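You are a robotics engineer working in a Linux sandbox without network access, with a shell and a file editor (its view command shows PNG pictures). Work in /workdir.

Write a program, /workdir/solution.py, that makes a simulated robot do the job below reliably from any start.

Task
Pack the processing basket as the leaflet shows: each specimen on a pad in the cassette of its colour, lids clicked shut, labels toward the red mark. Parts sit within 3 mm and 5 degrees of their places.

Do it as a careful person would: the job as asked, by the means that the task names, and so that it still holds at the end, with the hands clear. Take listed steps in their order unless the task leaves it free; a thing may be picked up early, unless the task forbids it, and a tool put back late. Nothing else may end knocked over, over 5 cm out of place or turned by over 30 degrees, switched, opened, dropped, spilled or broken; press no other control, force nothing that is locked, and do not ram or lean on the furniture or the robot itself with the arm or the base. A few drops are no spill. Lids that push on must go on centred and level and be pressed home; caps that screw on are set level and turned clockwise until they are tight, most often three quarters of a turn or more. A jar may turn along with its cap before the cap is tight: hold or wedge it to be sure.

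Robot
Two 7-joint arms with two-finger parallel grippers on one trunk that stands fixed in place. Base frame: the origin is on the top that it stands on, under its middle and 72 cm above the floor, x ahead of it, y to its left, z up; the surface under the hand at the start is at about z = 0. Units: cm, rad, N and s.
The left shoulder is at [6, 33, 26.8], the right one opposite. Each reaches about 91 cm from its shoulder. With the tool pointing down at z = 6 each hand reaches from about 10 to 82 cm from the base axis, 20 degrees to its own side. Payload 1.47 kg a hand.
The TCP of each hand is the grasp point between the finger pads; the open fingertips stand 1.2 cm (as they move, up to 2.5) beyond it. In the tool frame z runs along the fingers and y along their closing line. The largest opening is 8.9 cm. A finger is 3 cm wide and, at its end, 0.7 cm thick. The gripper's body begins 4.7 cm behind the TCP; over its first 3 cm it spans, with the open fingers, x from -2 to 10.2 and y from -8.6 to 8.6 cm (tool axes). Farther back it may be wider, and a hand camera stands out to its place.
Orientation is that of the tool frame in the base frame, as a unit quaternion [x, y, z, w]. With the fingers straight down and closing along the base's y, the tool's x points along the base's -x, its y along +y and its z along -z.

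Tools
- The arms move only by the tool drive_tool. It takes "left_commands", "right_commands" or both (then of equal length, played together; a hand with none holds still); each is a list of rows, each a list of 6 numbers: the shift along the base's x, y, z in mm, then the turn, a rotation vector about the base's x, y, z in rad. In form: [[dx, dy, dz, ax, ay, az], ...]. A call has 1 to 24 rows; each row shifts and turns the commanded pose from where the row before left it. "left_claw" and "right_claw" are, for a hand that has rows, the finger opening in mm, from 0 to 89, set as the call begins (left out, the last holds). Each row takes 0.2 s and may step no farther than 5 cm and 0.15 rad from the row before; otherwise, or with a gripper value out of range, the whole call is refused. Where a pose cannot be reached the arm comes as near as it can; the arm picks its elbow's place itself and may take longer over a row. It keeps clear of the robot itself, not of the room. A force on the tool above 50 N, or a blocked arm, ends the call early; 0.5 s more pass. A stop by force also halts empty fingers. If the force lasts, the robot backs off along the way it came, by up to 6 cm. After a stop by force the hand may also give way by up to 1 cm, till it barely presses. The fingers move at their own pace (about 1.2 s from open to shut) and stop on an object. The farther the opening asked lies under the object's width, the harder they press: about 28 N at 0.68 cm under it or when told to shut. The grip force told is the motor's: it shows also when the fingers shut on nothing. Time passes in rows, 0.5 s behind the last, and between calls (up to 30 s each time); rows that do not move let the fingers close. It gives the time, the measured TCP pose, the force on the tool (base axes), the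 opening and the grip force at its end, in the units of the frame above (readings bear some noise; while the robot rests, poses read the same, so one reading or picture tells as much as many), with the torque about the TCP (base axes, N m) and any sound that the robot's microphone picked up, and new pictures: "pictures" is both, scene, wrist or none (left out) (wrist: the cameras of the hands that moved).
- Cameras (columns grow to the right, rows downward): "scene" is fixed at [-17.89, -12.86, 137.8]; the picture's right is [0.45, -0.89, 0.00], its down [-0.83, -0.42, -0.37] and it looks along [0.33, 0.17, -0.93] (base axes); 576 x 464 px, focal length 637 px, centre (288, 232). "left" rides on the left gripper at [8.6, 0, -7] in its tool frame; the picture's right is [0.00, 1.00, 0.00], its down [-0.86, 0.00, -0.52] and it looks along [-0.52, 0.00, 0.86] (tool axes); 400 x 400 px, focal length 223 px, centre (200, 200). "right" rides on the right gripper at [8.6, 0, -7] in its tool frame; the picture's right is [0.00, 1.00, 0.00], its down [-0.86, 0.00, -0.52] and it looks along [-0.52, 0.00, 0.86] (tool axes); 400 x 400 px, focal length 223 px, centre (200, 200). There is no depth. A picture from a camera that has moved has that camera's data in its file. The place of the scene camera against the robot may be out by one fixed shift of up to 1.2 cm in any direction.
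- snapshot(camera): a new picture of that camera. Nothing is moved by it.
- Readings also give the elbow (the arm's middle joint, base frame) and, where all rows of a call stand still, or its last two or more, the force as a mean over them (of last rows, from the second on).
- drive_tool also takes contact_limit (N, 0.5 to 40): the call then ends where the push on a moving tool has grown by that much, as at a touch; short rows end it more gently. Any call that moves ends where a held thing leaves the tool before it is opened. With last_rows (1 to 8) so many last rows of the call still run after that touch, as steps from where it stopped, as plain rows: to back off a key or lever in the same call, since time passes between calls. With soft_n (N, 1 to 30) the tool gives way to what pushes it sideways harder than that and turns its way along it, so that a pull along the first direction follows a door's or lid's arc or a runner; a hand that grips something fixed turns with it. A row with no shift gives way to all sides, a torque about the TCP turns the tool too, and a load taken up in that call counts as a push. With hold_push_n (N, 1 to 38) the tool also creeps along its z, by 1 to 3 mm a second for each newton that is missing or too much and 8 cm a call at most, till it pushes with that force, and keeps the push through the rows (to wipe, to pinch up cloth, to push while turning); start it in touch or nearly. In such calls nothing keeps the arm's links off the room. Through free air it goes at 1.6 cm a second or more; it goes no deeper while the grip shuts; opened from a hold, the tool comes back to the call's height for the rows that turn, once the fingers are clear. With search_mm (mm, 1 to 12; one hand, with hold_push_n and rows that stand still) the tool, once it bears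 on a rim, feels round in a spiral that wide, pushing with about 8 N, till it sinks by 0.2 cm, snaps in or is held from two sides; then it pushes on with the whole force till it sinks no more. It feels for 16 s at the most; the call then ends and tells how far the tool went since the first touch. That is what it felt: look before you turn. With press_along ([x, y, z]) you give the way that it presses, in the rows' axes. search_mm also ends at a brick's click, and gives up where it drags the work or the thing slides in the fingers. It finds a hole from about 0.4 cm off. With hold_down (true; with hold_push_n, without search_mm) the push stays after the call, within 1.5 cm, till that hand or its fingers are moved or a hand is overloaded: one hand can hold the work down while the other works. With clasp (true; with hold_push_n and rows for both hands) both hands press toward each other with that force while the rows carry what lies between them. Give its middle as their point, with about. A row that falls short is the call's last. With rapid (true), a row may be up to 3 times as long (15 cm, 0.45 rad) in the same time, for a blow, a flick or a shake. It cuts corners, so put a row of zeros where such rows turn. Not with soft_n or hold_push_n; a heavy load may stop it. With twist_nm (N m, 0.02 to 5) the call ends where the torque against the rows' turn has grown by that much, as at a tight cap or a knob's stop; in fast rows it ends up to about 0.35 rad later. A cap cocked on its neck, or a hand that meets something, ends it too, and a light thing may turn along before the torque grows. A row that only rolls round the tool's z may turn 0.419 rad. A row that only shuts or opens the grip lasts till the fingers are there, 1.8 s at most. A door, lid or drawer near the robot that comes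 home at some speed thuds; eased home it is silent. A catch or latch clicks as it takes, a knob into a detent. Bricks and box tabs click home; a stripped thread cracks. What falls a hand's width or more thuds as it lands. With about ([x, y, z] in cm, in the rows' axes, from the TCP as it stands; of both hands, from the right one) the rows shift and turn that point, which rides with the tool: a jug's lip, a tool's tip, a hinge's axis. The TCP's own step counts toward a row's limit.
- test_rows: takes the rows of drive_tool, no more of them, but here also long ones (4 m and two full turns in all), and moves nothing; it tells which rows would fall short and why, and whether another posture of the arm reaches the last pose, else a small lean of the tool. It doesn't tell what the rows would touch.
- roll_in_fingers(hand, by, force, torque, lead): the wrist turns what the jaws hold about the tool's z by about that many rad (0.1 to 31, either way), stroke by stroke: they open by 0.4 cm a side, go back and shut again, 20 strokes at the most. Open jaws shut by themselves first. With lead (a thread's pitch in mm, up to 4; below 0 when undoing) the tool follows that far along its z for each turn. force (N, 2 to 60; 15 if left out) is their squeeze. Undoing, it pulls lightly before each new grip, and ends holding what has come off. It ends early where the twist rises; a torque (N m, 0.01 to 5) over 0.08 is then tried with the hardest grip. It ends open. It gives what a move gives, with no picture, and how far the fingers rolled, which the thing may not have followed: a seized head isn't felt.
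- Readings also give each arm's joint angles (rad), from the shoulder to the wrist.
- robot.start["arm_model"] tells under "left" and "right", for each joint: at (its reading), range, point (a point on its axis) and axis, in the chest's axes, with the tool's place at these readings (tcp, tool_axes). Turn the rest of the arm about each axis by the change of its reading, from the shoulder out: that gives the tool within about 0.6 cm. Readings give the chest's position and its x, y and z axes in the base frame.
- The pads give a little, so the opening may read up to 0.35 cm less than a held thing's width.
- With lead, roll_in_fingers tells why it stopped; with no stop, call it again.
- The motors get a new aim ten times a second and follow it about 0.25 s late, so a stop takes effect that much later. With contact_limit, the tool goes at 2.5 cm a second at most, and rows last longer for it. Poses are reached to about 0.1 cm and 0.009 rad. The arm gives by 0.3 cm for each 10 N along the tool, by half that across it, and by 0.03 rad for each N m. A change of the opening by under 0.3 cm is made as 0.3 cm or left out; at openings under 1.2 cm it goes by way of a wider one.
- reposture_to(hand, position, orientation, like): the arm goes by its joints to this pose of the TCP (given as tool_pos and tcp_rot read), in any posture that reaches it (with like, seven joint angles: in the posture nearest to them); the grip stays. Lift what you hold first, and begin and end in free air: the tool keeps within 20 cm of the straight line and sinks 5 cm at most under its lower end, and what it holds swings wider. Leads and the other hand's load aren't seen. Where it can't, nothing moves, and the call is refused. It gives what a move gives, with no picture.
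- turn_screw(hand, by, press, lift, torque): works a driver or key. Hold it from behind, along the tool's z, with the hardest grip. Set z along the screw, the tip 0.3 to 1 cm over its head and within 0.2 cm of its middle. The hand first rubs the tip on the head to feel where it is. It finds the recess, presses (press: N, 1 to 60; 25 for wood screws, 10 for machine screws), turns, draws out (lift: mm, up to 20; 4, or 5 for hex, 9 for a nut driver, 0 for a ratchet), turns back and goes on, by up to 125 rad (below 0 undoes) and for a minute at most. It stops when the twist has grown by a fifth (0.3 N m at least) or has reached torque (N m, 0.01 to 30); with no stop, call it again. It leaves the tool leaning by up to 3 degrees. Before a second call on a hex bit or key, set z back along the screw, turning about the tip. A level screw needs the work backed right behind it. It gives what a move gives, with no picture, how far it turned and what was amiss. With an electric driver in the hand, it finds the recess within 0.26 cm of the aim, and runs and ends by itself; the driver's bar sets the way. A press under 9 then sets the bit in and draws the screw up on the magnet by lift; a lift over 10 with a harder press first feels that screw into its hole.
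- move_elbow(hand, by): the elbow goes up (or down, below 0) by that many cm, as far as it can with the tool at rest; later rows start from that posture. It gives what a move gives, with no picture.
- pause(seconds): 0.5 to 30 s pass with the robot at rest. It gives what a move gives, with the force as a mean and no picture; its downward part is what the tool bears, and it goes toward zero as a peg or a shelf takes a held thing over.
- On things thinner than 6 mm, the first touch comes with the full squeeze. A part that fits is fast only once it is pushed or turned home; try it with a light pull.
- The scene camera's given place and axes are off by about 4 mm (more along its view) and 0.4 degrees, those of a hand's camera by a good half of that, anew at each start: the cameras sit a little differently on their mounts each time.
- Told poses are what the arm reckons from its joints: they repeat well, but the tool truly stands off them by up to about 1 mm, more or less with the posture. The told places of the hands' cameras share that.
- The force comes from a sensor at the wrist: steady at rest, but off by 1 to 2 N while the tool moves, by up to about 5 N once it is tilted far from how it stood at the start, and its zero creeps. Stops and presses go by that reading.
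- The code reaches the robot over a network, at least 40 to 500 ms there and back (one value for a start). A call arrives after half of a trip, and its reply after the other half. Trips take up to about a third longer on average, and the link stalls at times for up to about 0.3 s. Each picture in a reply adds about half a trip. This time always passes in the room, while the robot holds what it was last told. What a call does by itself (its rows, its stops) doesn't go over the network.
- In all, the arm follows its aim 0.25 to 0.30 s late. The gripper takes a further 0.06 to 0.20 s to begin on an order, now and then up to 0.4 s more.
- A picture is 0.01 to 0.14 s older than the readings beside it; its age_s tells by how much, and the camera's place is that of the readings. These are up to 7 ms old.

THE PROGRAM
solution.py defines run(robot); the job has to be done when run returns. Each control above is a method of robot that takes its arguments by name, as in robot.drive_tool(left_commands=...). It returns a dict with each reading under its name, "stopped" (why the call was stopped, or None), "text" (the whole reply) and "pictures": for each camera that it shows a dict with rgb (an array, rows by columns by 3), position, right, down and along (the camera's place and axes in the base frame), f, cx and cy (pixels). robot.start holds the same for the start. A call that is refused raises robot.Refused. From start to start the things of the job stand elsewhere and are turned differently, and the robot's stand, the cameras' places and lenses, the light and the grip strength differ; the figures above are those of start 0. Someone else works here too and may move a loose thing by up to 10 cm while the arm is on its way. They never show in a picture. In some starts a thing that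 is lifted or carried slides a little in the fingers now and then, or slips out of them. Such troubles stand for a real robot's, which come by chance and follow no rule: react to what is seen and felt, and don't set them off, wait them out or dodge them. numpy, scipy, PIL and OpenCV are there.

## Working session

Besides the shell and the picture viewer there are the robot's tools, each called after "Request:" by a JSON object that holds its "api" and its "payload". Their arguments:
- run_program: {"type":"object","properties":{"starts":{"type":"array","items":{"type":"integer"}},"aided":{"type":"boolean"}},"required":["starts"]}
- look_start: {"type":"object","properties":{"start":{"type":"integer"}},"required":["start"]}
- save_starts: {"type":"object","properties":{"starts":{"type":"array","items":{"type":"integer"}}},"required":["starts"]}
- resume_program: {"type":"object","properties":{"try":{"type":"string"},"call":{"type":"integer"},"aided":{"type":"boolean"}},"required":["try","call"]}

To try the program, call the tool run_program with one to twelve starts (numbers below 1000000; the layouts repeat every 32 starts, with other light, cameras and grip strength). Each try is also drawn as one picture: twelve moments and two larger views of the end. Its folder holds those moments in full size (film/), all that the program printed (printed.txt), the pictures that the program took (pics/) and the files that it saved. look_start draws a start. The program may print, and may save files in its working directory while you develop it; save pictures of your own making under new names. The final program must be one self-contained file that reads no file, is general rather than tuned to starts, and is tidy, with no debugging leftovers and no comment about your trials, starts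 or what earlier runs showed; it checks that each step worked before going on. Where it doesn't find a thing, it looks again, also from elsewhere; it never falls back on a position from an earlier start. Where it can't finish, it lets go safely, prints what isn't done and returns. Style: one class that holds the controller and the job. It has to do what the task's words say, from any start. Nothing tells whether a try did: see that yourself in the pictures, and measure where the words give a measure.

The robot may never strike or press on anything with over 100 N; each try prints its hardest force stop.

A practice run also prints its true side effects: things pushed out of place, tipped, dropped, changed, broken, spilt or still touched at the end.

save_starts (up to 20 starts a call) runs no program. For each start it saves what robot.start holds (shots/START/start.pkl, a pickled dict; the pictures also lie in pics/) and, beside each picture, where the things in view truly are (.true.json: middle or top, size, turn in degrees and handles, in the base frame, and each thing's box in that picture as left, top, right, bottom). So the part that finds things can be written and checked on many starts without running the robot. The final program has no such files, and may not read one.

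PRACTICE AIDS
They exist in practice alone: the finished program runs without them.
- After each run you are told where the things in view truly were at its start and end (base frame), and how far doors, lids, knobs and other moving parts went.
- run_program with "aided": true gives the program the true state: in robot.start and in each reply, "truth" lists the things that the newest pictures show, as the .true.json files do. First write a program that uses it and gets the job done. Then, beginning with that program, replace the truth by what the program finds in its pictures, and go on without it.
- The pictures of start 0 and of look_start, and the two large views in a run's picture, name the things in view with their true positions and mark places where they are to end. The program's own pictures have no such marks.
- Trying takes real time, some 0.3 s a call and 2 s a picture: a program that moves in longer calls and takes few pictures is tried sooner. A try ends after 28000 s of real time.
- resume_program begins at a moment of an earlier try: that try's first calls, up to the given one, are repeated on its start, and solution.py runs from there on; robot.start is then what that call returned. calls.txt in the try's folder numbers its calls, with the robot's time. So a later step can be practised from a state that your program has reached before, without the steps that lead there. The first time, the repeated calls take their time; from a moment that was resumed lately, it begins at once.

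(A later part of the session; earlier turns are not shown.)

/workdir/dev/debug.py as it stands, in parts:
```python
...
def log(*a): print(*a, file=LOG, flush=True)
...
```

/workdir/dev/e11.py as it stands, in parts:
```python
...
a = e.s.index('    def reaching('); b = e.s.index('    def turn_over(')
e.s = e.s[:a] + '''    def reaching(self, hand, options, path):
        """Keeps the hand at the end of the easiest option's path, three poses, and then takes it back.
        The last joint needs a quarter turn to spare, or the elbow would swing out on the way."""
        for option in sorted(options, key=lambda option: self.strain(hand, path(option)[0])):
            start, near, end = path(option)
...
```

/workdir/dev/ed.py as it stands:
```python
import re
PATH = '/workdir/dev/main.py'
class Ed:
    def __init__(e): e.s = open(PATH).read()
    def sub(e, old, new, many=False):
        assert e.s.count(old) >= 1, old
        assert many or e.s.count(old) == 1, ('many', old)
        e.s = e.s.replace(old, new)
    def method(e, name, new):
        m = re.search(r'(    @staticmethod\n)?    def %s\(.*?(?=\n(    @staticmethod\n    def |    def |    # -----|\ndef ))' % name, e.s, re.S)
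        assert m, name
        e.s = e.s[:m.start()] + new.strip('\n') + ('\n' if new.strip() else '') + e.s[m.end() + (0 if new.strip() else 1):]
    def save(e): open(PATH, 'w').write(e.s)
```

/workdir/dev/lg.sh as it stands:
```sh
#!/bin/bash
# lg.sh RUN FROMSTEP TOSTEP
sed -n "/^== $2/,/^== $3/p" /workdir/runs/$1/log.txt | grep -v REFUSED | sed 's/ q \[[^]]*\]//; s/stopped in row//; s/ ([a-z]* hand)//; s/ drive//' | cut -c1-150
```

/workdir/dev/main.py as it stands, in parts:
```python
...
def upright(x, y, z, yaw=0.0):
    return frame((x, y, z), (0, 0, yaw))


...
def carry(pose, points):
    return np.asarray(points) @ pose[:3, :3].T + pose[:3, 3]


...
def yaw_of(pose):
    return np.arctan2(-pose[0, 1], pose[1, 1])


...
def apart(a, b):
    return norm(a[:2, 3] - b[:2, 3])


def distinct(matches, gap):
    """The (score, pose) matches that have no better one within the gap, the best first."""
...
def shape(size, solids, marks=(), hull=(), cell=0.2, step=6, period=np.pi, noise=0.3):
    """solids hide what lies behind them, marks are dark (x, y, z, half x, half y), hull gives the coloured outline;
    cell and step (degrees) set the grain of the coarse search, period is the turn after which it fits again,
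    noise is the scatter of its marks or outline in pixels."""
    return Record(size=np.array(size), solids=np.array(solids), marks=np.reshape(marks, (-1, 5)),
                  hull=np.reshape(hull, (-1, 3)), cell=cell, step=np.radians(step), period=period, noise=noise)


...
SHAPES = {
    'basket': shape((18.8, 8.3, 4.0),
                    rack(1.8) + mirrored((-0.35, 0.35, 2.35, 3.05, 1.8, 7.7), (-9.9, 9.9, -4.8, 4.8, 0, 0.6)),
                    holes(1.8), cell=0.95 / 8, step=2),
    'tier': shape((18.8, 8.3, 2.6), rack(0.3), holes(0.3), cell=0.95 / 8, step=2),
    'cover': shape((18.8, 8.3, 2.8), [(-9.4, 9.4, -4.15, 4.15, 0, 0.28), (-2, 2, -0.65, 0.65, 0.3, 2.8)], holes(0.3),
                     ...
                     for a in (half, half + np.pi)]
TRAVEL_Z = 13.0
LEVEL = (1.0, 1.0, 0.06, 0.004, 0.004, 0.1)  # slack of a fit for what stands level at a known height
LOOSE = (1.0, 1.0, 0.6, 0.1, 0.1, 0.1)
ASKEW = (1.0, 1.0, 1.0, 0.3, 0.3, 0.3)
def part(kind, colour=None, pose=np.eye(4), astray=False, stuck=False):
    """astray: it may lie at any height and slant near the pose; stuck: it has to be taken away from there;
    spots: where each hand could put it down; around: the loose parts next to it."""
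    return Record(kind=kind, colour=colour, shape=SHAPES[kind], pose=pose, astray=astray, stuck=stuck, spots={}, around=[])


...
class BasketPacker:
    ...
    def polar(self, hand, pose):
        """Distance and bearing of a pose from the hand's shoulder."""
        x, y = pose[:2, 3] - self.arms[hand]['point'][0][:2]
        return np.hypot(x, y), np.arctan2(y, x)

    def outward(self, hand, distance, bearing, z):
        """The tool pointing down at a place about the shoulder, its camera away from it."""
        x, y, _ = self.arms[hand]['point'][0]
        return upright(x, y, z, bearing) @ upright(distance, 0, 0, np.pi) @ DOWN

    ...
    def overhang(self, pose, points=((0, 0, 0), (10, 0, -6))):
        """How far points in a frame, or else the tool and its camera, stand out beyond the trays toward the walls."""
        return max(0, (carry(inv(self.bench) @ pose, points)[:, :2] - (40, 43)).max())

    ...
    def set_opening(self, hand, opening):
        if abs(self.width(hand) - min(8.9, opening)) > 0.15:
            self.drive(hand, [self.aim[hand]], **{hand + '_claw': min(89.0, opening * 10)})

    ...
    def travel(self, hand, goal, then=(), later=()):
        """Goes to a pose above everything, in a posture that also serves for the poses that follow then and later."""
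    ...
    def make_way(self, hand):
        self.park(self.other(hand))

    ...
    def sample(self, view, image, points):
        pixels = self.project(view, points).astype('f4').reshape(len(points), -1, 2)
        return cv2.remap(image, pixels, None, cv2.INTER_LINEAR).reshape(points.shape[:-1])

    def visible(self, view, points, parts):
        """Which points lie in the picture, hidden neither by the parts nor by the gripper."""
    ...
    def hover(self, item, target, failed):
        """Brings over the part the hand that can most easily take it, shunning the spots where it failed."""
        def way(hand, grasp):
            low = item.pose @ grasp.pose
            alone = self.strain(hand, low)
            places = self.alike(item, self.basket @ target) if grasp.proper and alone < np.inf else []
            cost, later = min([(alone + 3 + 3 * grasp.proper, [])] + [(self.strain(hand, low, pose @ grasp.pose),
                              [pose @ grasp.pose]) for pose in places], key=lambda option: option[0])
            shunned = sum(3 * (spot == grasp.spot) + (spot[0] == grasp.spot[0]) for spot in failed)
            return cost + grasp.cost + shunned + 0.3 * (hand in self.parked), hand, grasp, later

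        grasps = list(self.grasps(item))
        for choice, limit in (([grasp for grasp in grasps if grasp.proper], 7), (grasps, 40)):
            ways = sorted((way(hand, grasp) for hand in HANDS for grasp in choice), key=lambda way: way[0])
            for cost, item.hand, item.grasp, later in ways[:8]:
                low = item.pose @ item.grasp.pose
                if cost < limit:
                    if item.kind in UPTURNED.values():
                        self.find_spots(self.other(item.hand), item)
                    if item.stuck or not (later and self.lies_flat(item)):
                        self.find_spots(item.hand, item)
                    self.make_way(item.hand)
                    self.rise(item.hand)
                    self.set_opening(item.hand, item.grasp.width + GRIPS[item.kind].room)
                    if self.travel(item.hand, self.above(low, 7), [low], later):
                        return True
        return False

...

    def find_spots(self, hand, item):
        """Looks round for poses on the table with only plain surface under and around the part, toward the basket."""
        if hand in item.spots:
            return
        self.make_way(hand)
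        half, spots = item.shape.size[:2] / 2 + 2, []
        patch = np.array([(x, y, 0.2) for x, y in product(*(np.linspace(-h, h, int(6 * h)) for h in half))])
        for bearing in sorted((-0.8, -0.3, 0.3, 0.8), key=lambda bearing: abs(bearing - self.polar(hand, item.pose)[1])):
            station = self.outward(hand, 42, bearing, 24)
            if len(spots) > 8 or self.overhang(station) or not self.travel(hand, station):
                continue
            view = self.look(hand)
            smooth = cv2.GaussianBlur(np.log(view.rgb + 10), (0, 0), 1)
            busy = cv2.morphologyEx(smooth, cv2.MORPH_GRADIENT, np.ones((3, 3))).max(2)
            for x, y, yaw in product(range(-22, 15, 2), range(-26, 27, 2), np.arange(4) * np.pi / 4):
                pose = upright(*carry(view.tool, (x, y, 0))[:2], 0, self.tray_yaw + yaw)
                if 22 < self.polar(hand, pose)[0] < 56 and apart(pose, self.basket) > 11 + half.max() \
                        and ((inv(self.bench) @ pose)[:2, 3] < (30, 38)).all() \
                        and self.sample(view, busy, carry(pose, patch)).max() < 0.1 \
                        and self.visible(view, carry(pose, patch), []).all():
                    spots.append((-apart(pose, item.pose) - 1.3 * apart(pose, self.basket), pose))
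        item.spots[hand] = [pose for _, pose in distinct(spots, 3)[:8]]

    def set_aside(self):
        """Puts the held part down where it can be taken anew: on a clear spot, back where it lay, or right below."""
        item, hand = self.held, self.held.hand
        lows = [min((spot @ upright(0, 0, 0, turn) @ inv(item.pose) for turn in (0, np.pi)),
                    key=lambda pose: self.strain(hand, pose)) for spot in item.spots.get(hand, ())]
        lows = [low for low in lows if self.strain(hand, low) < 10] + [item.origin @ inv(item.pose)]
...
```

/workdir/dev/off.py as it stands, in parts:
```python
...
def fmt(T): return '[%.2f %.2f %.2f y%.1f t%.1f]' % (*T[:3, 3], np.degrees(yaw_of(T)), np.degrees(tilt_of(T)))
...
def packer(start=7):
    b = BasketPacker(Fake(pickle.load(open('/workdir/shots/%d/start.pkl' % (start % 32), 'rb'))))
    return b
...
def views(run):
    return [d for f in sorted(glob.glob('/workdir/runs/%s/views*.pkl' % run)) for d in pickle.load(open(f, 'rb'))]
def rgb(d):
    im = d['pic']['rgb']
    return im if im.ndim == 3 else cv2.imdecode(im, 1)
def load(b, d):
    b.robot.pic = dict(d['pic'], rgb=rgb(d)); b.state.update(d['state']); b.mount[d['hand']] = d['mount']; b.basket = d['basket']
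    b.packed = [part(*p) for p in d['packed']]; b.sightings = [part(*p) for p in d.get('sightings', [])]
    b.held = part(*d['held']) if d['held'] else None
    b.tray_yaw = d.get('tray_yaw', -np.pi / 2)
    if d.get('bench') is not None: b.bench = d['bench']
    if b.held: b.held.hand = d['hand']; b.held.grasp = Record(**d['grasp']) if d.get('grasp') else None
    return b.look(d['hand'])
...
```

View /tmp/rect.png

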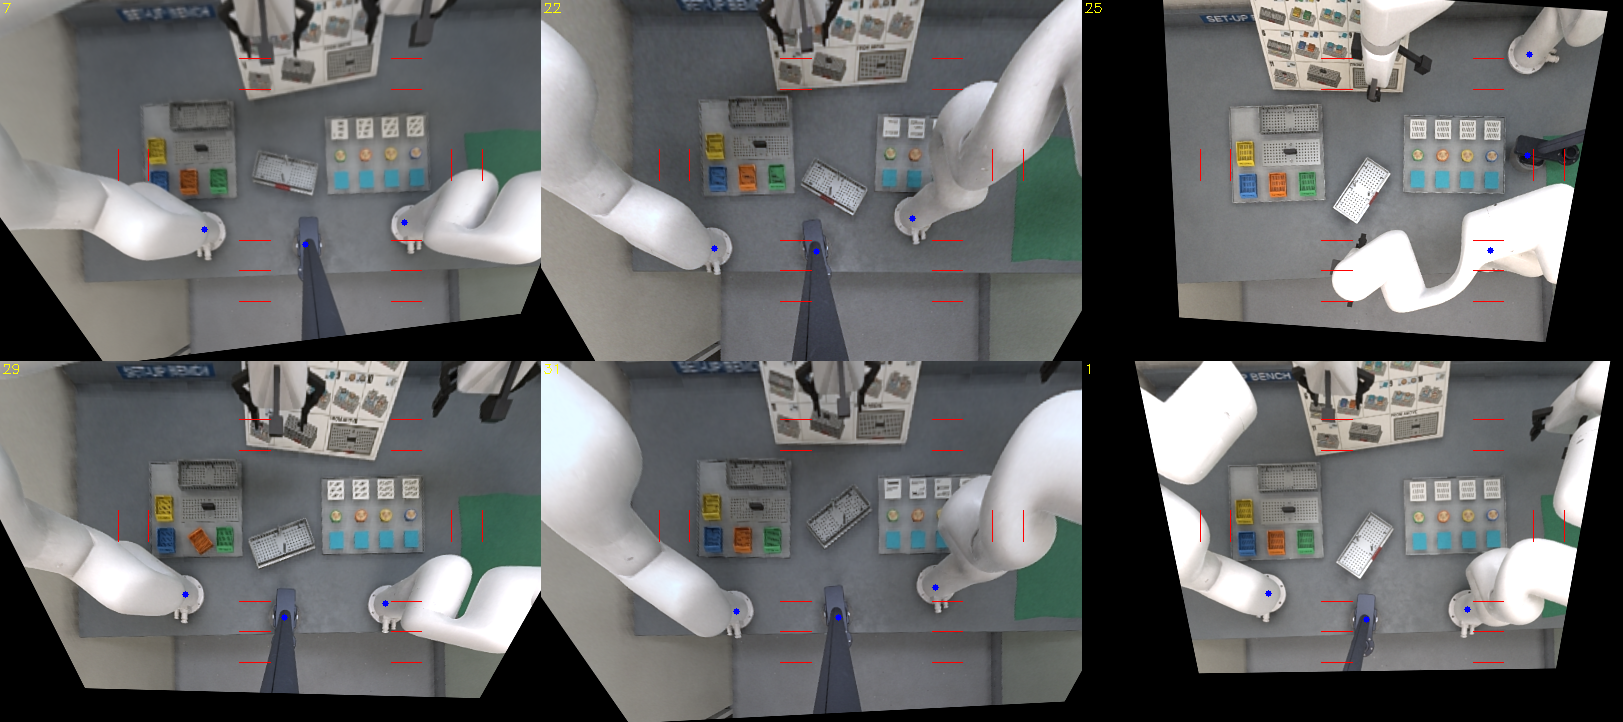

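```bash
cd /workdir; grep -h "spots" runs/0{26,27,28,29,30}_*/log.txt | cut -c1-100 | head -50; cat > dev/t_spots.py <<'EOF'
from off import *
run=sys.argv[1]; kind=sys.argv[2]
V=views(run); b=packer(int(run.split('start')[1]))
tiles=[]
for i in map(int,sys.argv[3:]):
    view=load(b,V[i]); hand=V[i]['hand']
    half=SHAPES[kind].size[:2]/2+2
    patch = np.array([(x, y, 0.2) for x, y in product(*(np.linspace(-h, h, int(6 * h)) for h in half))])
    smooth = cv2.GaussianBlur(np.log(view.rgb + 10), (0, 0), 1)
    busy = cv2.morphologyEx(smooth, cv2.MORPH_GRADIENT, np.ones((3, 3))).max(2)
    res=[]
    for x, y, yaw in product(range(-22, 15, 2), range(-26, 27, 2), np.arange(4) * np.pi / 4):
        pose = upright(*carry(view.tool, (x, y, 0))[:2], 0, b.tray_yaw + yaw)
        if 22 < b.polar(hand, pose)[0] < 56 and apart(pose, b.basket) > 11 + half.max() and ((inv(b.bench) @ pose)[:2, 3] < (30, 38)).all():
            m=b.sample(view, busy, carry(pose, patch)).max()
            if m<0.2 and b.visible(view, carry(pose, patch), []).all():
                res.append((m,*(inv(b.bench)@pose)[:2,3],carry(inv(b.bench)@pose,patch)[:,0].min()))
    print(i,fmt(b.bench),'median busy',np.percentile(busy,(25,50)), len(res)); print(np.array(sorted(res))[:14].round(2).tolist())
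    tiles.append(np.hstack([np.clip(view.rgb[...,::-1],0,255).astype('u1'),cv2.cvtColor(np.clip(busy*1275,0,255).astype('u1'),cv2.COLOR_GRAY2BGR)]))
cv2.imwrite('/tmp/a.png',np.vstack(tiles))
EOF
cd dev; python3 t_spots.py 030_start121 cover 128 129 130
```

```text
*   v19 spots 1:cassette left 3 ['[42.31 -1.36 0.00 y-50.0 t0.0]'] 18s
*   v20 spots 1:cassette right 8 ['[51.08 -36.48 0.00 y-5.0 t0.0]'] 7s
*   v65 spots 7:lid right 8 ['[25.23 12.55 0.00 y-91.3 t0.0]'] 35s
*   v67 spots 7:lid left 4 ['[39.47 -1.35 0.00 y-1.3 t0.0]'] 14s
*   v11 spots flip left 8 ['[53.87 39.14 0.00 y-123.9 t0.0]'] 18s
*   v18 spots 1:cassette right 3 ['[28.39 -15.70 0.00 y-78.9 t0.0]'] 12s
*   v20 spots 1:cassette left 8 ['[47.09 3.45 0.00 y-78.9 t0.0]'] 14s
*   v70 spots 11:cassette left 8 ['[38.73 10.39 0.00 y-83.4 t0.0]'] 17s
*   v27 spots 3:pad left 6 ['[43.94 14.13 0.00 y-86.3 t0.0]'] 11s
*   v24 spots 3:pad right 8 ['[41.18 -46.32 0.00 y-11.2 t0.0]'] 5s
*   v83 spots 13:pad right 8 ['[33.04 -12.11 0.00 y33.0 t0.0]'] 20s
*   v82 spots 3:pad right 8 ['[39.43 1.50 0.00 y-46.9 t0.0]'] 9s
*   v146 spots 3:pad left 8 ['[36.86 12.73 0.00 y-91.9 t0.0]'] 5s
*   v182 spots 3:pad left 8 ['[36.85 12.72 0.00 y-91.9 t0.0]'] 10s
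*   v23 spots 3:pad right 8 ['[45.18 -10.59 0.00 y-48.4 t0.0]'] 16s
*   v11 spots 1:cassette left 8 ['[53.85 39.18 0.00 y-123.4 t0.0]'] 18s
*   v60 spots 9:tier left 2 ['[39.99 41.37 0.00 y-169.2 t0.0]'] 15s
*   v69 spots 10:cassette left 8 ['[50.73 42.19 0.00 y-124.2 t0.0]'] 18s
*   v72 spots 10:cassette left 8 ['[50.72 42.19 0.00 y-124.2 t0.0]'] 15s
*   v76 spots 10:cassette left 8 ['[50.71 42.24 0.00 y-124.2 t0.0]'] 18s
*   v83 spots 10:cassette left 8 ['[50.68 42.21 0.00 y-124.2 t0.0]'] 15s
*   v86 spots 10:cassette left 8 ['[50.79 42.17 0.00 y-124.2 t0.0]'] 16s
*   v90 spots 10:cassette left 8 ['[50.87 42.19 0.00 y-124.2 t0.0]'] 17s
*   v18 spots 2:cassette left 7 ['[35.29 19.11 0.00 y-41.5 t0.0]'] 3s
*   v57 spots 8:lid right 8 ['[40.88 -0.02 0.00 y-94.7 t0.0]'] 14s
*   v95 spots 12:pad right 4 ['[40.88 2.84 0.00 y-49.7 t0.0]'] 12s
*   v58 spots 7:lid left 2 ['[42.45 9.80 0.00 y-84.1 t0.0]'] 48s
*   v84 spots 11:cassette left 6 ['[43.23 10.96 0.00 y-84.1 t0.0]'] 17s
*   v80 spots 13:pad right 8 ['[40.78 -3.46 0.00 y-45.6 t0.0]'] 16s
*   v28 spots 4:pad right 8 ['[34.14 -16.62 0.00 y-101.1 t0.0]'] 24s
*   v77 spots 12:pad right 8 ['[43.99 -37.77 0.00 y-10.9 t0.0]'] 10s
*   v80 spots 13:pad right 8 ['[40.09 -7.95 0.00 y-97.3 t0.0]'] 15s
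*   v11 spots 1:cassette left 8 ['[54.01 39.11 0.00 y-123.4 t0.0]'] 16s
*   v62 spots 9:tier left 8 ['[48.58 44.16 0.00 y-79.2 t0.0]'] 22s
*   v71 spots 10:cassette left 8 ['[50.72 42.15 0.00 y-124.2 t0.0]'] 18s
*   v121 spots 18:cover left 8 ['[50.57 44.88 0.00 y-79.3 t0.0]'] 17s
*   v72 spots 11:cassette left 7 ['[41.53 26.14 0.00 y7.4 t0.0]'] 20s
*   v29 spots 4:pad right 8 ['[46.98 -22.65 0.00 y-4.1 t0.0]'] 19s
*   v80 spots 10:cassette right 5 ['[42.27 1.49 0.00 y44.0 t0.0]'] 23s
*   v81 spots 10:cassette left 8 ['[38.73 10.20 0.00 y-91.0 t0.0]'] 8s
*   v96 spots 11:cassette left 7 ['[39.98 7.84 0.00 y-91.0 t0.0]'] 8s
*   v97 spots 11:cassette right 6 ['[42.25 1.58 0.00 y44.0 t0.0]'] 31s
*   v125 spots 12:pad right 8 ['[40.88 0.08 0.00 y-91.1 t0.0]'] 10s
*   v67 spots 10:cassette left 7 ['[41.40 5.33 0.00 y-41.7 t0.0]'] 10s
*   v27 spots 3:pad right 8 ['[46.83 -40.57 0.00 y-6.8 t0.0]'] 14s
*   v39 spots 4:pad right 6 ['[46.73 -11.23 0.00 y-96.7 t0.0]'] 12s
*   v97 spots 13:pad right 8 ['[45.71 -12.31 0.00 y-96.7 t0.0]'] 9s
*   v124 spots 17:lid right 6 ['[47.61 -5.43 0.00 y-96.7 t0.0]'] 13s
*   v83 spots 13:pad right 5 ['[38.00 -0.04 0.00 y-89.4 t0.0]'] 9s
*   v111 spots 8:lid left 8 ['[33.87 4.37 0.00 y-92.3 t0.0]'] 56s
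128 [53.33 18.68 0.00 y-78.5 t0.0] median busy [0.02 0.03] 0
[]
129 [53.33 18.68 0.00 y-78.5 t0.0] median busy [0.02 0.03] 0
[]
130 [53.33 18.68 0.00 y-78.5 t0.0] median busy [0.02 0.03] 129
[[0.07, -44.9, -9.43, -51.26], [0.07, -41.31, -5.06, -47.67], [0.07, -46.7, -11.61, -53.05], [0.08, -42.72, -11.22, -49.07], [0.08, -44.71, -11.42, -57.18], [0.08, -45.1, -7.44, -51.45], [0.08, -41.51, -3.07, -47.86], [0.08, -42.91, -9.23, -49.27], [0.08, -41.12, -7.05, -47.47], [0.08, -43.11, -7.24, -49.46], [0.09, -44.71, -11.42, -51.06], [0.09, -42.91, -9.23, -55.39], [0.09, -42.72, -11.22, -55.19], [0.09, -41.12, -7.05, -53.46]]
```

View /tmp/a.png

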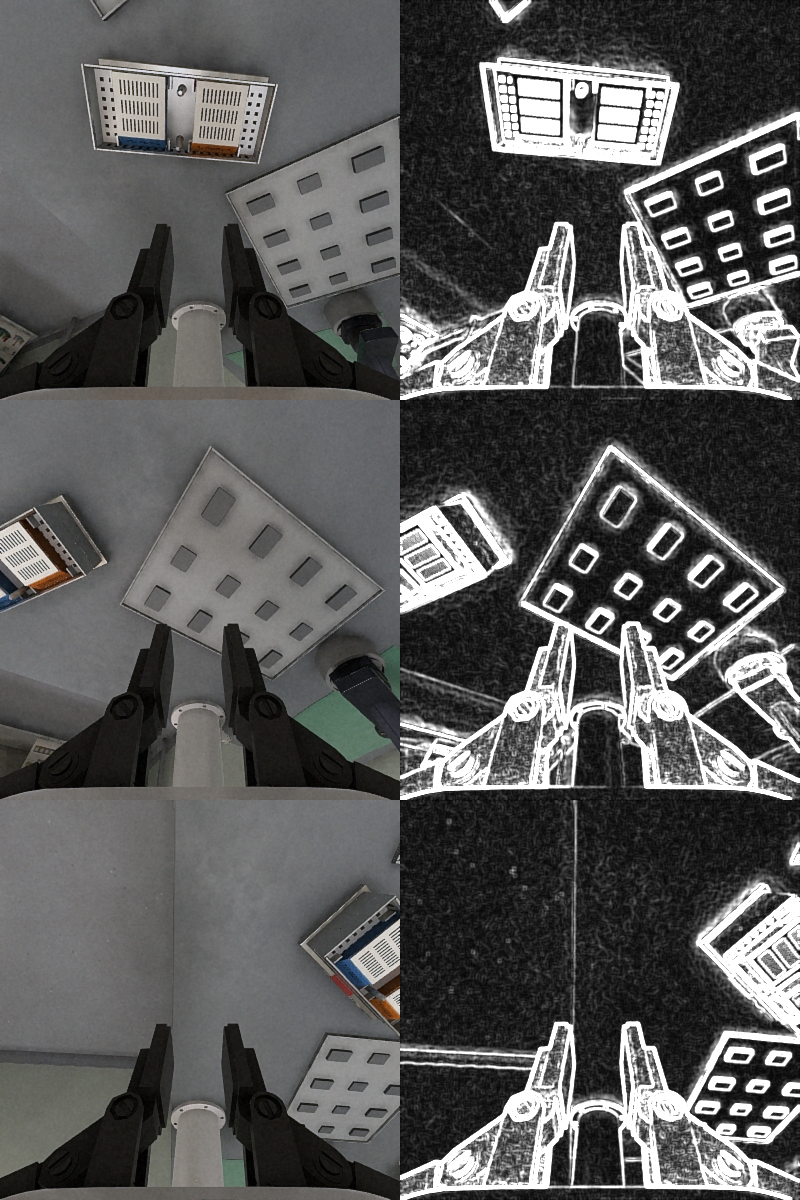

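```bash
cd /workdir; dev/lg.sh 030_start121 18:cover 19 | head -40; grep -c . runs/030_start121/log.txt; grep "^\*" runs/030_start121/log.txt | cut -c1-150 | head -30; ls runs | grep -E "start(25|57|89|121)$"
```

```text
== 18:cover None #673 t=1095.4 real=2421
  v127 detect cover None 30 ['[74.91 13.77 0.41 y13.3 t0.3]']
  #677 left t 1111.0 [68.07, 17.3, 24.0] F [0.8, 0.4, -0.5] w 2.69 0.1   
*   v130 spots 18:cover left 5 ['[42.60 56.82 0.00 y-124.5 t0.0]'] 22s
*   hover #686 18:cover left (0, 0) cost 3.6 [73.50 13.38 13.98 y13.3 t11.3] [ 0.3  0.8 -0.   1.2 -0.1  1.  -2.5] 58s
  v131 inspect 18:cover True [74.89 13.75 0.40 y13.2 t0.0] err [-0.11  0.05 -0.  ] yaw 0.2 tilt 0 (210/210)
  v132 both [74.89 13.74 0.47 y13.3 t0.4] err [-0.11  0.05  0.07] yaw 0.3 tilt 0 (366/369)
  #693 left t 1140.0 [75.39, 13.86, 4.17] F [1.1, 0.3, -0.6] w 1.4 20.7   
  #702 left t 1159.1 [42.32, 56.39, 3.76] F [0.7, 0.3, -1.6] w 1.4 21.1   7: TOUCH 
  #703 left t 1160.5 [42.32, 56.4, 3.59] F [0.7, 0.5, -1.3] w 1.4 21.2   3: TOUCH 
  #704 left t 1161.7 [42.35, 56.41, 3.49] F [0.7, 0.6, -1.4] w 1.4 21.3   2: TOUCH 
  #705 left t 1163.1 [42.35, 56.41, 3.51] F [0.7, 0.3, -0.3] w 1.96 0.1 thud  
*   set aside #706 18:cover [42.65 56.81 -0.28 y-124.7 t0.2] 
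  #708 left t 1167.8 [43.47, 58.17, 14.09] F [0.8, 0.3, -0.4] w 2.62 0.0   
  hover #711 18:cover left (0, 0) cost 0.0 [42.67 56.86 13.02 y55.3 t0.2] [-0.6  0.   0.1  2.3  0.   0.8 -2.8] 15s
  v133 detect cover None 13 []
*   v133 inspect 18:cover False [42.65 56.81 -0.28 y-124.7 t0.2] err [31.35 -2.08 71.72] yaw 19.3 tilt 0 (1/200)
  v133 detect cover None 3 []
*   v141 examine 18:cover [42.65 56.81 -0.28 y-124.7 t0.2] -> False  err [31.35 -2.08 71.72] yaw 19.3 tilt 0 168s
*   make_room #728 18:cover False
  v142 detect cover None 30 []
  v143 detect cover None 30 []
  v144 detect cover None 30 []
  v145 detect cover None 30 []
  v146 detect cover None 30 []
*   refused #743 18:cover False
  v147 detect cover None 30 []
*   refused #750 18:cover False
*   refused #754 18:cover False
*   refused #762 18:cover False
  v148 detect cover None 30 []
  v149 detect cover None 30 []
  v150 detect cover None 30 []
  v151 detect cover None 30 []
  v152 detect cover None 30 []
  v153 detect cover None 30 []
*   refused #783 18:cover False
  v154 detect cover None 30 []
*   refused #790 18:cover False
*   refused #794 18:cover False
437
*   v11 spots 1:cassette left 8 ['[52.09 39.66 0.00 y-123.5 t0.0]'] 18s
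*   hover #41 1:cassette left (1, 1) cost 7.3 [78.01 14.87 16.00 y-168.5 t34.4] [ 0.4  0.7 -0.1  1.5 -0.4  0.5  0.8] 34s
*   set aside #61 1:cassette [51.94 39.68 -0.24 y56.4 t0.1] 
*   close_on failed #155 4:pad (88/88)
*   v64 spots 9:tier left 8 ['[39.17 41.04 0.00 y-79.0 t0.0]'] 30s
*   hover #323 9:tier left (0, 0) cost 4.0 [74.12 2.94 14.74 y13.3 t19.9] [ 0.5  0.9 -0.   1.1 -0.3  1.  -2.3] 51s
*   set aside #342 9:tier [39.09 40.97 0.10 y101.0 t0.2] 
*   lower 9:tier True 9 [-0.01  0.04  0.17]
*   v73 spots 10:cassette left 8 ['[48.20 40.91 0.00 y-79.0 t0.0]'] 17s
*   hover #379 10:cassette left (1, 1) cost 6.5 [80.27 25.82 14.75 y11.0 t20.1] [ 0.1  0.8  0.   1.2 -0.2  0.8 -2.7] 34s
*   set aside #398 10:cassette [48.30 40.98 0.11 y-78.8 t0.2] 
*   lower 10:cassette True 9 [ 0.11 -0.09  0.15]
* SETBACK #473 v89 12:pad the pad left the fingers
*   v90 examine 12:pad [17.52 11.47 9.57 y-169.4 t0.4] -> [17.63 11.61 1.10 y-168.8 t0.0]  err [0.03 0.21 0.  ] yaw 0.2 tilt 0 8s
*   close_on failed #487 12:pad (88/88)
*   v94 examine 12:pad [17.55 11.60 1.10 y-168.8 t0.0] -> [18.05 11.64 1.10 y-168.6 t0.0]  err [0.05 0.24 0.  ] yaw -0.6 tilt 0 12s
*   v130 spots 18:cover left 5 ['[42.60 56.82 0.00 y-124.5 t0.0]'] 22s
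*   hover #686 18:cover left (0, 0) cost 3.6 [73.50 13.38 13.98 y13.3 t11.3] [ 0.3  0.8 -0.   1.2 -0.1  1.  -2.5] 58s
*   set aside #706 18:cover [42.65 56.81 -0.28 y-124.7 t0.2] 
*   v133 inspect 18:cover False [42.65 56.81 -0.28 y-124.7 t0.2] err [31.35 -2.08 71.72] yaw 19.3 tilt 0 (1/200)
*   v141 examine 18:cover [42.65 56.81 -0.28 y-124.7 t0.2] -> False  err [31.35 -2.08 71.72] yaw 19.3 tilt 0 168s
*   make_room #728 18:cover False
*   refused #743 18:cover False
*   refused #750 18:cover False
*   refused #754 18:cover False
*   refused #762 18:cover False
*   refused #783 18:cover False
*   refused #790 18:cover False
*   refused #794 18:cover False
*   refused #802 18:cover False
017_start25
018_start25
019_start25
022_start57
023_start57
025_start57
026_start57
027_start89
028_start89
030_start121
```

```bash
cd /workdir/dev; cp main.py main_v10.py; cat > e18.py <<'EOF'
from ed import Ed
e=Ed()
e.method('find_spots', '''
    def find_spots(self, hand, item):
        """Looks round for poses on the bench with only plain surface under and around the part, toward the basket."""
        if hand in item.spots:
            return
        self.make_way(hand)
        half, spots = item.shape.size[:2] / 2 + 2, []
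        ground = carry(self.bench, np.dstack(np.meshgrid(*(np.arange(*ends, 1 / 3) for ends in BENCH), 0.2)))
        square = np.dstack(np.meshgrid(*[np.arange(-42, 43) / 3] * 2, 0))
        plain = np.zeros(ground.shape[:2], 'u1')
        for bearing in sorted((-0.8, -0.3, 0.3, 0.8), key=lambda bearing: abs(bearing - self.polar(hand, item.pose)[1])):
            station = self.outward(hand, 42, bearing, 24)
            if len(distinct(spots, 3)) > 3 or self.overhang(station) or not self.travel(hand, station):
                continue
            view = self.look(hand)
            smooth = cv2.GaussianBlur(np.log(view.rgb + 10), (0, 0), 1)
            busy = cv2.morphologyEx(smooth, cv2.MORPH_GRADIENT, np.ones((3, 3))).max(2)
            seen = self.visible(view, ground.reshape(-1, 3), []).reshape(plain.shape)
            seen = cv2.erode(seen.astype('u1'), np.ones((7, 7))) > 0
            plain[seen] = self.sample(view, busy, ground)[seen] < 0.1
            for yaw in self.tray_yaw + np.arange(4) * np.pi / 4:
                patch = (abs(carry(upright(0, 0, 0, yaw_of(self.bench) - yaw), square)[..., :2]) < half).all(2)
                free = cv2.erode(plain, patch.astype('u1'), borderValue=0)[::4, ::4]
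                poses = [upright(x, y, 0, yaw) for x, y, _ in ground[::4, ::4][free > 0]]
                spots += [(-apart(pose, item.pose) - 1.3 * apart(pose, self.basket), pose) for pose in poses
                          if 22 < self.polar(hand, pose)[0] < 56 and apart(pose, self.basket) > 11 + half.max()]
        item.spots[hand] = [pose for _, pose in distinct(spots, 3)[:8]]
''')
e.sub('''TRAVEL_Z = 13.0
''','''TRAVEL_Z = 13.0
BENCH = ((-31, 35), (-65, 43))  # the part of the table that is worked on: x and y about the middle between the trays
''')
e.save()
EOF
python3 e18.py; cat > t_spots.py <<'EOF'
from off import *
import re
def test(run, kind, idx, pose=None):
    V=views(run); b=packer(int(run.split('start')[1]))
    it=iter(idx); hand=V[idx[0]]['hand']
    load(b,V[idx[0]])
    look=b.look
    def nxt(h):
        b.look=look; v=load(b,V[next(it)]); b.look=nxt; nxt.n+=1; return v
    nxt.n=0
    b.look=nxt; b.make_way=lambda h:None; b.travel=lambda *a: nxt.n<len(idx)
    item=part(kind,None,upright(*(pose or b.basket[:2,3]),0))
    t=time.time(); b.find_spots(hand,item)
    print(run,kind,nxt.n,'/',len(idx),len(item.spots[hand]),[(fmt(p),(inv(b.bench)@p)[:2,3].round().tolist()) for p in item.spots[hand][:1]],'%.1fs'%(time.time()-t))
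for run in sys.argv[1:]:
    L=open('/workdir/runs/%s/log.txt'%run).read().split('\n'); last=0
    for l in L:
        m=re.match(r'\*?\s+v(\d+) (\w+) (\S+)',l)
        if not m: continue
        n=int(m[1])
        if m[2]=='spots' and ':' in m[3]:
            print('   old',l[4:90]); test(run,m[3].split(':')[1],list(range(last+1,n+1)))
        last=max(n,last)
EOF
python3 t_spots.py 030_start121 028_start89 027_start89 026_start57 2>&1 | cut -c1-150
```

```text
   old v11 spots 1:cassette left 8 ['[52.09 39.66 0.00 y-123.5 t0.0]'] 18s
030_start121 cassette 1 / 1 8 [('[33.43 24.48 0.00 y-78.5 t0.0]', [-10.0, -18.0])] 0.2s
   old v64 spots 9:tier left 8 ['[39.17 41.04 0.00 y-79.0 t0.0]'] 30s
030_start121 tier 3 / 3 0 [] 0.5s
   old v73 spots 10:cassette left 8 ['[48.20 40.91 0.00 y-79.0 t0.0]'] 17s
030_start121 cassette 1 / 1 8 [('[33.43 24.48 0.00 y-79.0 t0.0]', [-10.0, -18.0])] 0.2s
   old v130 spots 18:cover left 5 ['[42.60 56.82 0.00 y-124.5 t0.0]'] 22s
030_start121 cover 3 / 3 0 [] 0.5s
   old v11 spots 1:cassette left 8 ['[54.01 39.11 0.00 y-123.4 t0.0]'] 16s
028_start89 cassette 1 / 1 8 [('[42.19 36.10 0.00 y-168.4 t0.0]', [-20.0, -12.0])] 0.2s
   old v62 spots 9:tier left 8 ['[48.58 44.16 0.00 y-79.2 t0.0]'] 22s
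028_start89 tier 3 / 3 0 [] 0.5s
   old v71 spots 10:cassette left 8 ['[50.72 42.15 0.00 y-124.2 t0.0]'] 18s
028_start89 cassette 1 / 1 8 [('[42.19 36.10 0.00 y-34.2 t0.0]', [-20.0, -12.0])] 0.2s
   old v121 spots 18:cover left 8 ['[50.57 44.88 0.00 y-79.3 t0.0]'] 17s
028_start89 cover 3 / 3 0 [] 0.5s
   old v11 spots 1:cassette left 8 ['[53.85 39.18 0.00 y-123.4 t0.0]'] 18s
027_start89 cassette 1 / 1 8 [('[42.19 36.10 0.00 y-168.4 t0.0]', [-20.0, -12.0])] 0.2s
   old v60 spots 9:tier left 2 ['[39.99 41.37 0.00 y-169.2 t0.0]'] 15s
027_start89 tier 1 / 1 0 [] 0.2s
   old v69 spots 10:cassette left 8 ['[50.73 42.19 0.00 y-124.2 t0.0]'] 18s
027_start89 cassette 1 / 1 8 [('[35.42 29.27 0.00 y-169.2 t0.0]', [-15.0, -20.0])] 0.2s
   old v72 spots 10:cassette left 8 ['[50.72 42.19 0.00 y-124.2 t0.0]'] 15s
027_start89 cassette 1 / 1 8 [('[35.42 29.27 0.00 y-169.2 t0.0]', [-15.0, -20.0])] 0.2s
   old v76 spots 10:cassette left 8 ['[50.71 42.24 0.00 y-124.2 t0.0]'] 18s
027_start89 cassette 1 / 1 8 [('[35.42 29.27 0.00 y-169.2 t0.0]', [-15.0, -20.0])] 0.2s
   old v83 spots 10:cassette left 8 ['[50.68 42.21 0.00 y-124.2 t0.0]'] 15s
027_start89 cassette 1 / 1 8 [('[35.42 29.27 0.00 y-169.2 t0.0]', [-15.0, -20.0])] 0.2s
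   old v86 spots 10:cassette left 8 ['[50.79 42.17 0.00 y-124.2 t0.0]'] 16s
027_start89 cassette 1 / 1 8 [('[35.42 29.27 0.00 y-169.2 t0.0]', [-15.0, -20.0])] 0.2s
   old v90 spots 10:cassette left 8 ['[50.87 42.19 0.00 y-124.2 t0.0]'] 17s
027_start89 cassette 1 / 1 8 [('[35.42 29.27 0.00 y-169.2 t0.0]', [-15.0, -20.0])] 0.2s
   old v18 spots 1:cassette right 3 ['[28.39 -15.70 0.00 y-78.9 t0.0]'] 12s
026_start57 cassette 1 / 1 3 [('[28.59 -14.13 0.00 y-78.9 t0.0]', [28.0, -30.0])] 0.1s
   old v20 spots 1:cassette left 8 ['[47.09 3.45 0.00 y-78.9 t0.0]'] 14s
026_start57 cassette 2 / 2 8 [('[34.23 26.38 0.00 y-168.9 t0.0]', [-11.0, -17.0])] 0.3s
```

```bash
cd /workdir/dev; cat > t_spots2.py <<'EOF'
from off import *
tiles=[]
er=cv2.erode
last={}
def spy(im,k,**kw):
    if kw: last['p']=im.copy()
    return er(im,k,**kw)
cv2.erode=spy
exec(open('t_spots.py').read().split('for run in')[0])
for run,kind,idx in (('030_start121','tier',[62,63,64]),('030_start121','cover',[128,129,130]),('028_start89','tier',[60,61,62]),('028_start89','cover',[119,120,121])):
    test(run,kind,idx)
    im=cv2.cvtColor(last['p'].T[::-1,::-1].copy()*200,cv2.COLOR_GRAY2BGR)
    d=views(run)[idx[0]]
    def px(p):
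        q=carry(inv(d['bench']),(*p,0)); return (int((43-q[1])*3),int((35-q[0])*3))
    cv2.circle(im,px(d['basket'][:2,3]),67,(0,0,255),1); cv2.circle(im,px((6,33)),66,(255,0,0),1); cv2.circle(im,px((6,33)),168,(255,0,0),1)
    tiles.append(im)
cv2.imwrite('/tmp/a.png',cv2.resize(np.vstack([np.hstack(tiles[:2]),np.hstack(tiles[2:])]),None,fx=2,fy=2,interpolation=0))
EOF
python3 t_spots2.py
```

```text
030_start121 tier 3 / 3 0 [] 0.5s
030_start121 cover 3 / 3 0 [] 0.5s
028_start89 tier 3 / 3 0 [] 0.5s
028_start89 cover 3 / 3 0 [] 0.5s
```

View /tmp/a.png

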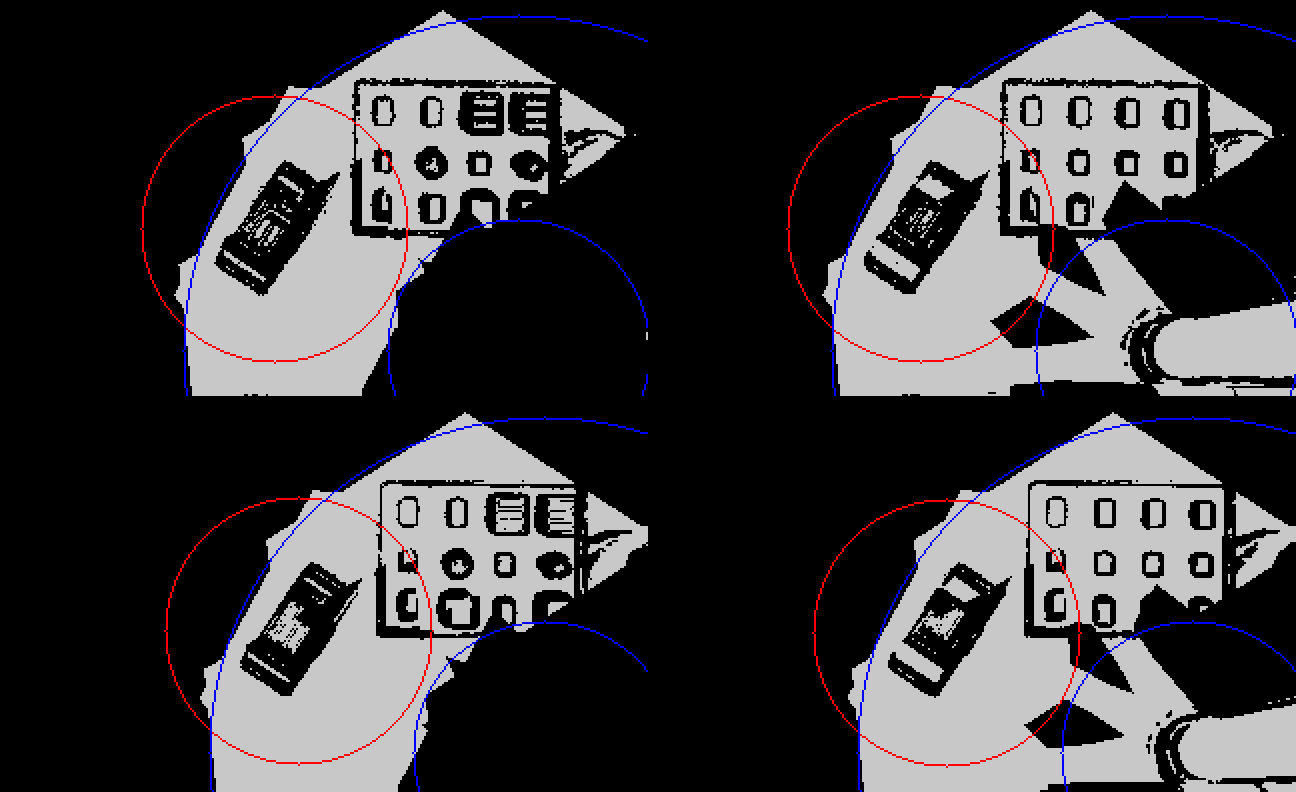

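```bash
cd /workdir/dev; cat > e19.py <<'EOF'
from ed import Ed
e=Ed()
e.sub("apart(pose, self.basket) > 11 + half.max()]","apart(pose, self.basket) > 17]")
e.sub('''                continue
            view = self.look(hand)
            smooth''','''                continue
            self.set_opening(hand, 8.9)
            view = self.look(hand)
            smooth''')
e.save()
EOF
python3 e19.py; python3 t_spots.py $(cd ../runs; grep -l " spots " 0{28,29,30}_*/log.txt | cut -d/ -f1) 2>&1 | cut -c1-125 | head -70; cd ..; grep "^\*" runs/030_start100/log.txt | cut -c1-170 | head -40
```

```text
   old v18 spots 2:cassette left 7 ['[35.29 19.11 0.00 y-41.5 t0.0]'] 3s
Traceback (most recent call last):
  File "/workdir/dev/t_spots.py", line 22, in <module>
    print('   old',l[4:90]); test(run,m[3].split(':')[1],list(range(last+1,n+1)))
                             ~~~~^^^^^^^^^^^^^^^^^^^^^^^^^^^^^^^^^^^^^^^^^^^^^^^^
  File "/workdir/dev/t_spots.py", line 13, in test
    t=time.time(); b.find_spots(hand,item)
                   ~~~~~~~~~~~~^^^^^^^^^^^
  File "/workdir/dev/main.py", line 1116, in find_spots
    self.set_opening(hand, 8.9)
    ~~~~~~~~~~~~~~~~^^^^^^^^^^^
  File "/workdir/dev/main.py", line 395, in set_opening
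    self.drive(hand, [self.aim[hand]], **{hand + '_claw': min(89.0, opening * 10)})
    ~~~~~~~~~~^^^^^^^^^^^^^^^^^^^^^^^^^^^^^^^^^^^^^^^^^^^^^^^^^^^^^^^^^^^^^^^^^^^^^
  File "/workdir/dev/main.py", line 373, in drive
    reply = self.robot.drive_tool(**{hand + '_commands': self.rows(hand, piece)}, **options)
            ^^^^^^^^^^^^^^^^^^^^^
AttributeError: 'Fake' object has no attribute 'drive_tool'
* SETBACK #256 v53 8:lid the lid left the fingers
*   v54 examine 8:lid [16.87 2.07 10.47 y82.2 t0.2] -> [17.14 -6.75 3.04 y-108.5 t0.0]   11s
*   hover FAILED #260 8:lid [17.14 -6.75 3.04 y-108.5 t0.0] 0s
*   v62 examine 8:lid [17.14 -6.75 3.04 y-108.5 t0.0] -> False   369s
*   v70 examine 8:lid [17.14 -6.75 3.04 y-108.5 t0.0] -> False   378s
*   v78 examine 8:lid [17.14 -6.75 3.04 y-108.5 t0.0] -> False   357s
*   v86 examine 8:lid [17.14 -6.75 3.04 y-108.5 t0.0] -> False   391s
*   v94 examine 8:lid [17.14 -6.75 3.04 y-108.5 t0.0] -> False   377s
*   v102 examine 8:lid [17.14 -6.75 3.04 y-108.5 t0.0] -> [19.27 -3.05 -0.22 y-108.7 t49.4] UPTURNED  363s
*   hover FAILED #356 8:lid [19.27 -3.05 -0.22 y-108.7 t49.4] 0s
*   v110 examine 8:lid [19.27 -3.05 -0.22 y-108.7 t49.4] -> [12.00 7.25 0.00 y-165.6 t0.0] UPTURNED  361s
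*   v111 spots 8:lid left 8 ['[33.87 4.37 0.00 y-92.3 t0.0]'] 56s
*   set aside #411 8:lid [33.85 4.38 0.24 y87.7 t0.1] 
* SETBACK #582 v139 12:pad the pad left the fingers
*   v140 examine 12:pad [22.03 -14.33 10.87 y-96.6 t0.6] -> [22.93 -16.72 0.83 y-88.8 t12.1]  err [-0.07  0.04  0.02] yaw 0.2 tilt 10 25s
*   v141 spots 12:pad right 8 ['[33.92 -9.93 0.00 y-92.4 t0.0]'] 6s
*   hover #595 12:pad right (1, 0) cost 5.1 [23.16 -17.88 13.10 y-88.8 t1.1] [ 0.7 -0.8 -0.   3.   0.   1.  -0.9] 12s
*   set aside #610 12:pad [33.89 -9.93 -0.02 y-92.4 t0.2] 
* calls 836 refused 0 views 182 real 4936
```

```bash
cd /workdir/dev; sed -i 's/b.make_way=lambda h:None;/b.make_way=lambda h:None; b.set_opening=lambda *a:None;/' t_spots.py; python3 t_spots.py $(cd ../runs; grep -l " spots " 0{28,29,30}_*/log.txt | cut -d/ -f1) 2>&1 | paste - - | awk '{print $4,$5,$6,"|",$13,$15,$16,$17,$18,$19,$20,$22,$24,$25}' | head -50; cat show.py; python3 show.py 030_start100 /tmp/a.png 3 1.2 53 54 55 57 109 110
```

```text
2:cassette left 7 | 028_start35 1 / 1 7 [('[36.00 15.78 y48.5 [13.0, -1.0])]
8:lid right 8 | 028_start47 2 / 2 8 [('[49.75 -9.11 y-4.7 [26.0, -24.0])]
12:pad right 4 | 028_start47 1 / 1 5 [('[40.66 0.46 y-94.7 [17.0, -14.0])]
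7:lid left 2 | 028_start48 1 / 1 2 [('[44.92 4.93 y-84.1 [22.0, -2.0])]
11:cassette left 6 | 028_start48 1 / 1 5 [('[44.99 3.60 y5.9 [22.0, -4.0])]
13:pad right 8 | 028_start49 1 / 1 8 [('[40.36 -3.85 y-45.6 [20.0, -10.0])]
4:pad right 8 | 028_start54 1 / 1 8 [('[34.04 -17.59 y-101.1 [13.0, -12.0])]
12:pad right 8 | 028_start54 1 / 1 8 [('[44.44 -38.04 y-10.9 [26.0, -30.0])]
13:pad right 8 | 028_start56 1 / 1 8 [('[40.68 -8.12 y-97.3 [13.0, -9.0])]
1:cassette left 8 | 028_start89 1 / 1 8 [('[47.30 4.49 y-123.4 [12.0, -13.0])]
9:tier left 8 | 028_start89 3 / 3 3 [('[38.54 34.00 y-124.2 [-19.0, -16.0])]
10:cassette left 8 | 028_start89 1 / 1 8 [('[34.38 27.70 y-169.2 [-14.0, -21.0])]
18:cover left 8 | 028_start89 3 / 3 1 [('[47.15 38.48 y-169.3 [-22.0, -6.0])]
11:cassette left 7 | 029_start45 1 / 1 4 [('[44.68 12.54 y7.4 [21.0, 3.0])]
4:pad right 8 | 029_start55 1 / 1 8 [('[47.51 -23.33 y-4.1 [26.0, -29.0])]
10:cassette right 5 | 029_start60 1 / 1 4 [('[41.61 -0.56 y-46.0 [20.0, -9.0])]
10:cassette left 8 | 029_start60 1 / 1 8 [('[37.88 10.20 y-91.0 [16.0, 2.0])]
11:cassette left 7 | 029_start60 1 / 1 8 [('[37.88 10.20 y-91.0 [16.0, 2.0])]
11:cassette right 6 | 029_start60 1 / 1 6 [('[41.54 -3.23 y-91.0 [20.0, -12.0])]
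12:pad right 8 | 029_start60 1 / 1 8 [('[41.65 0.77 y-46.1 [20.0, -8.0])]
10:cassette left 7 | 029_start61 1 / 1 8 [('[41.43 3.58 y-86.7 [16.0, -4.0])]
3:pad right 8 | 029_start63 1 / 1 8 [('[45.68 -42.08 y-6.8 [25.0, -40.0])]
4:pad right 6 | 029_start63 1 / 1 8 [('[47.10 -10.11 y-51.7 [25.0, -8.0])]
13:pad right 8 | 029_start63 1 / 1 8 [('[47.10 -10.11 y-96.7 [25.0, -8.0])]
17:lid right 6 | 029_start63 1 / 1 7 [('[48.61 -6.18 y-6.7 [26.0, -4.0])]
13:pad right 5 | 029_start71 1 / 1 8 [('[39.50 -0.46 y-89.4 [18.0, -12.0])]
8:lid left 8 | 030_start100 1 / 1 8 [('[35.05 3.00 y-92.3 [12.0, -2.0])]
12:pad right 8 | 030_start100 1 / 1 8 [('[35.05 3.00 y-92.4 [12.0, -2.0])]
2:cassette left 8 | 030_start103 1 / 1 7 [('[39.39 13.31 y-95.9 [14.0, 4.0])]
13:pad right 5 | 030_start103 1 / 1 5 [('[39.35 -0.09 y-89.8 [16.0, -9.0])]
12:pad right 8 | 030_start105 1 / 1 8 [('[41.27 -44.18 y-11.6 [25.0, -36.0])]
13:pad right 8 | 030_start105 1 / 1 8 [('[35.86 -2.37 y-101.7 [12.0, 4.0])]
13:pad right 8 | 030_start105 1 / 1 8 [('[35.86 -2.37 y-101.7 [12.0, 4.0])]
16:lid right 8 | 030_start105 1 / 1 8 [('[35.86 -2.37 y-101.7 [12.0, 4.0])]
1:cassette left 3 | 030_start113 2 / 2 3 [('[41.81 3.70 y-1.5 [21.0, -6.0])]
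12:pad right 5 | 030_start113 1 / 1 8 [('[40.27 -4.26 y-90.6 [20.0, -14.0])]
12:pad right 8 | 030_start113 1 / 2 6 [('[45.50 -8.39 y-0.6 [25.0, -18.0])]
13:pad right 8 | 030_start113 1 / 1 8 [('[40.27 -4.26 y-0.6 [20.0, -14.0])]
3:pad right 8 | 030_start118 1 / 1 8 [('[35.41 -13.80 y-9.1 [14.0, -5.0])]
4:pad right 8 | 030_start118 1 / 1 8 [('[43.90 -36.76 y-11.0 [26.0, -26.0])]
1:cassette left 8 | 030_start121 1 / 1 8 [('[46.97 38.13 y-78.5 [-20.0, -2.0])]
9:tier left 8 | 030_start121 3 / 3 3 [('[39.40 35.22 y-124.0 [-19.0, -10.0])]
10:cassette left 8 | 030_start121 1 / 1 8 [('[44.36 37.60 y-34.0 [-20.0, -5.0])]
18:cover left 5 | 030_start121 3 / 3 2 [('[46.97 38.13 y-169.5 [-20.0, -2.0])]
4:pad right 8 | 030_start124 1 / 1 8 [('[41.66 -2.33 y-90.9 [17.0, -6.0])]
13:pad right 4 | 030_start125 1 / 1 4 [('[40.14 -3.56 y-86.1 [14.0, -10.0])]
11:cassette left 8 | 030_start65 1 / 1 8 [('[40.98 3.56 y6.7 [16.0, -4.0])]
import sys
sys.path.insert(0, '/workdir/dev')
from off import *
run, out, cols, sc = sys.argv[1], sys.argv[2], int(sys.argv[3]), float(sys.argv[4])
V = views(run)
ims = []
for i in sys.argv[5:]:
    im = cv2.resize(rgb(V[int(i)])[..., ::-1], (int(400 * sc),) * 2, interpolation=cv2.INTER_CUBIC)
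    cv2.putText(im, 'v' + i, (5, im.shape[0] - 8), 0, 0.7, (0, 255, 255), 2); ims.append(im)
H, W = ims[0].shape[:2]
o = np.zeros((H * ((len(ims) + cols - 1) // cols), W * cols, 3), np.uint8)
for k, i in enumerate(ims): o[H * (k // cols):H * (k // cols) + H, W * (k % cols):W * (k % cols) + W] = i
cv2.imwrite(out, o)
```

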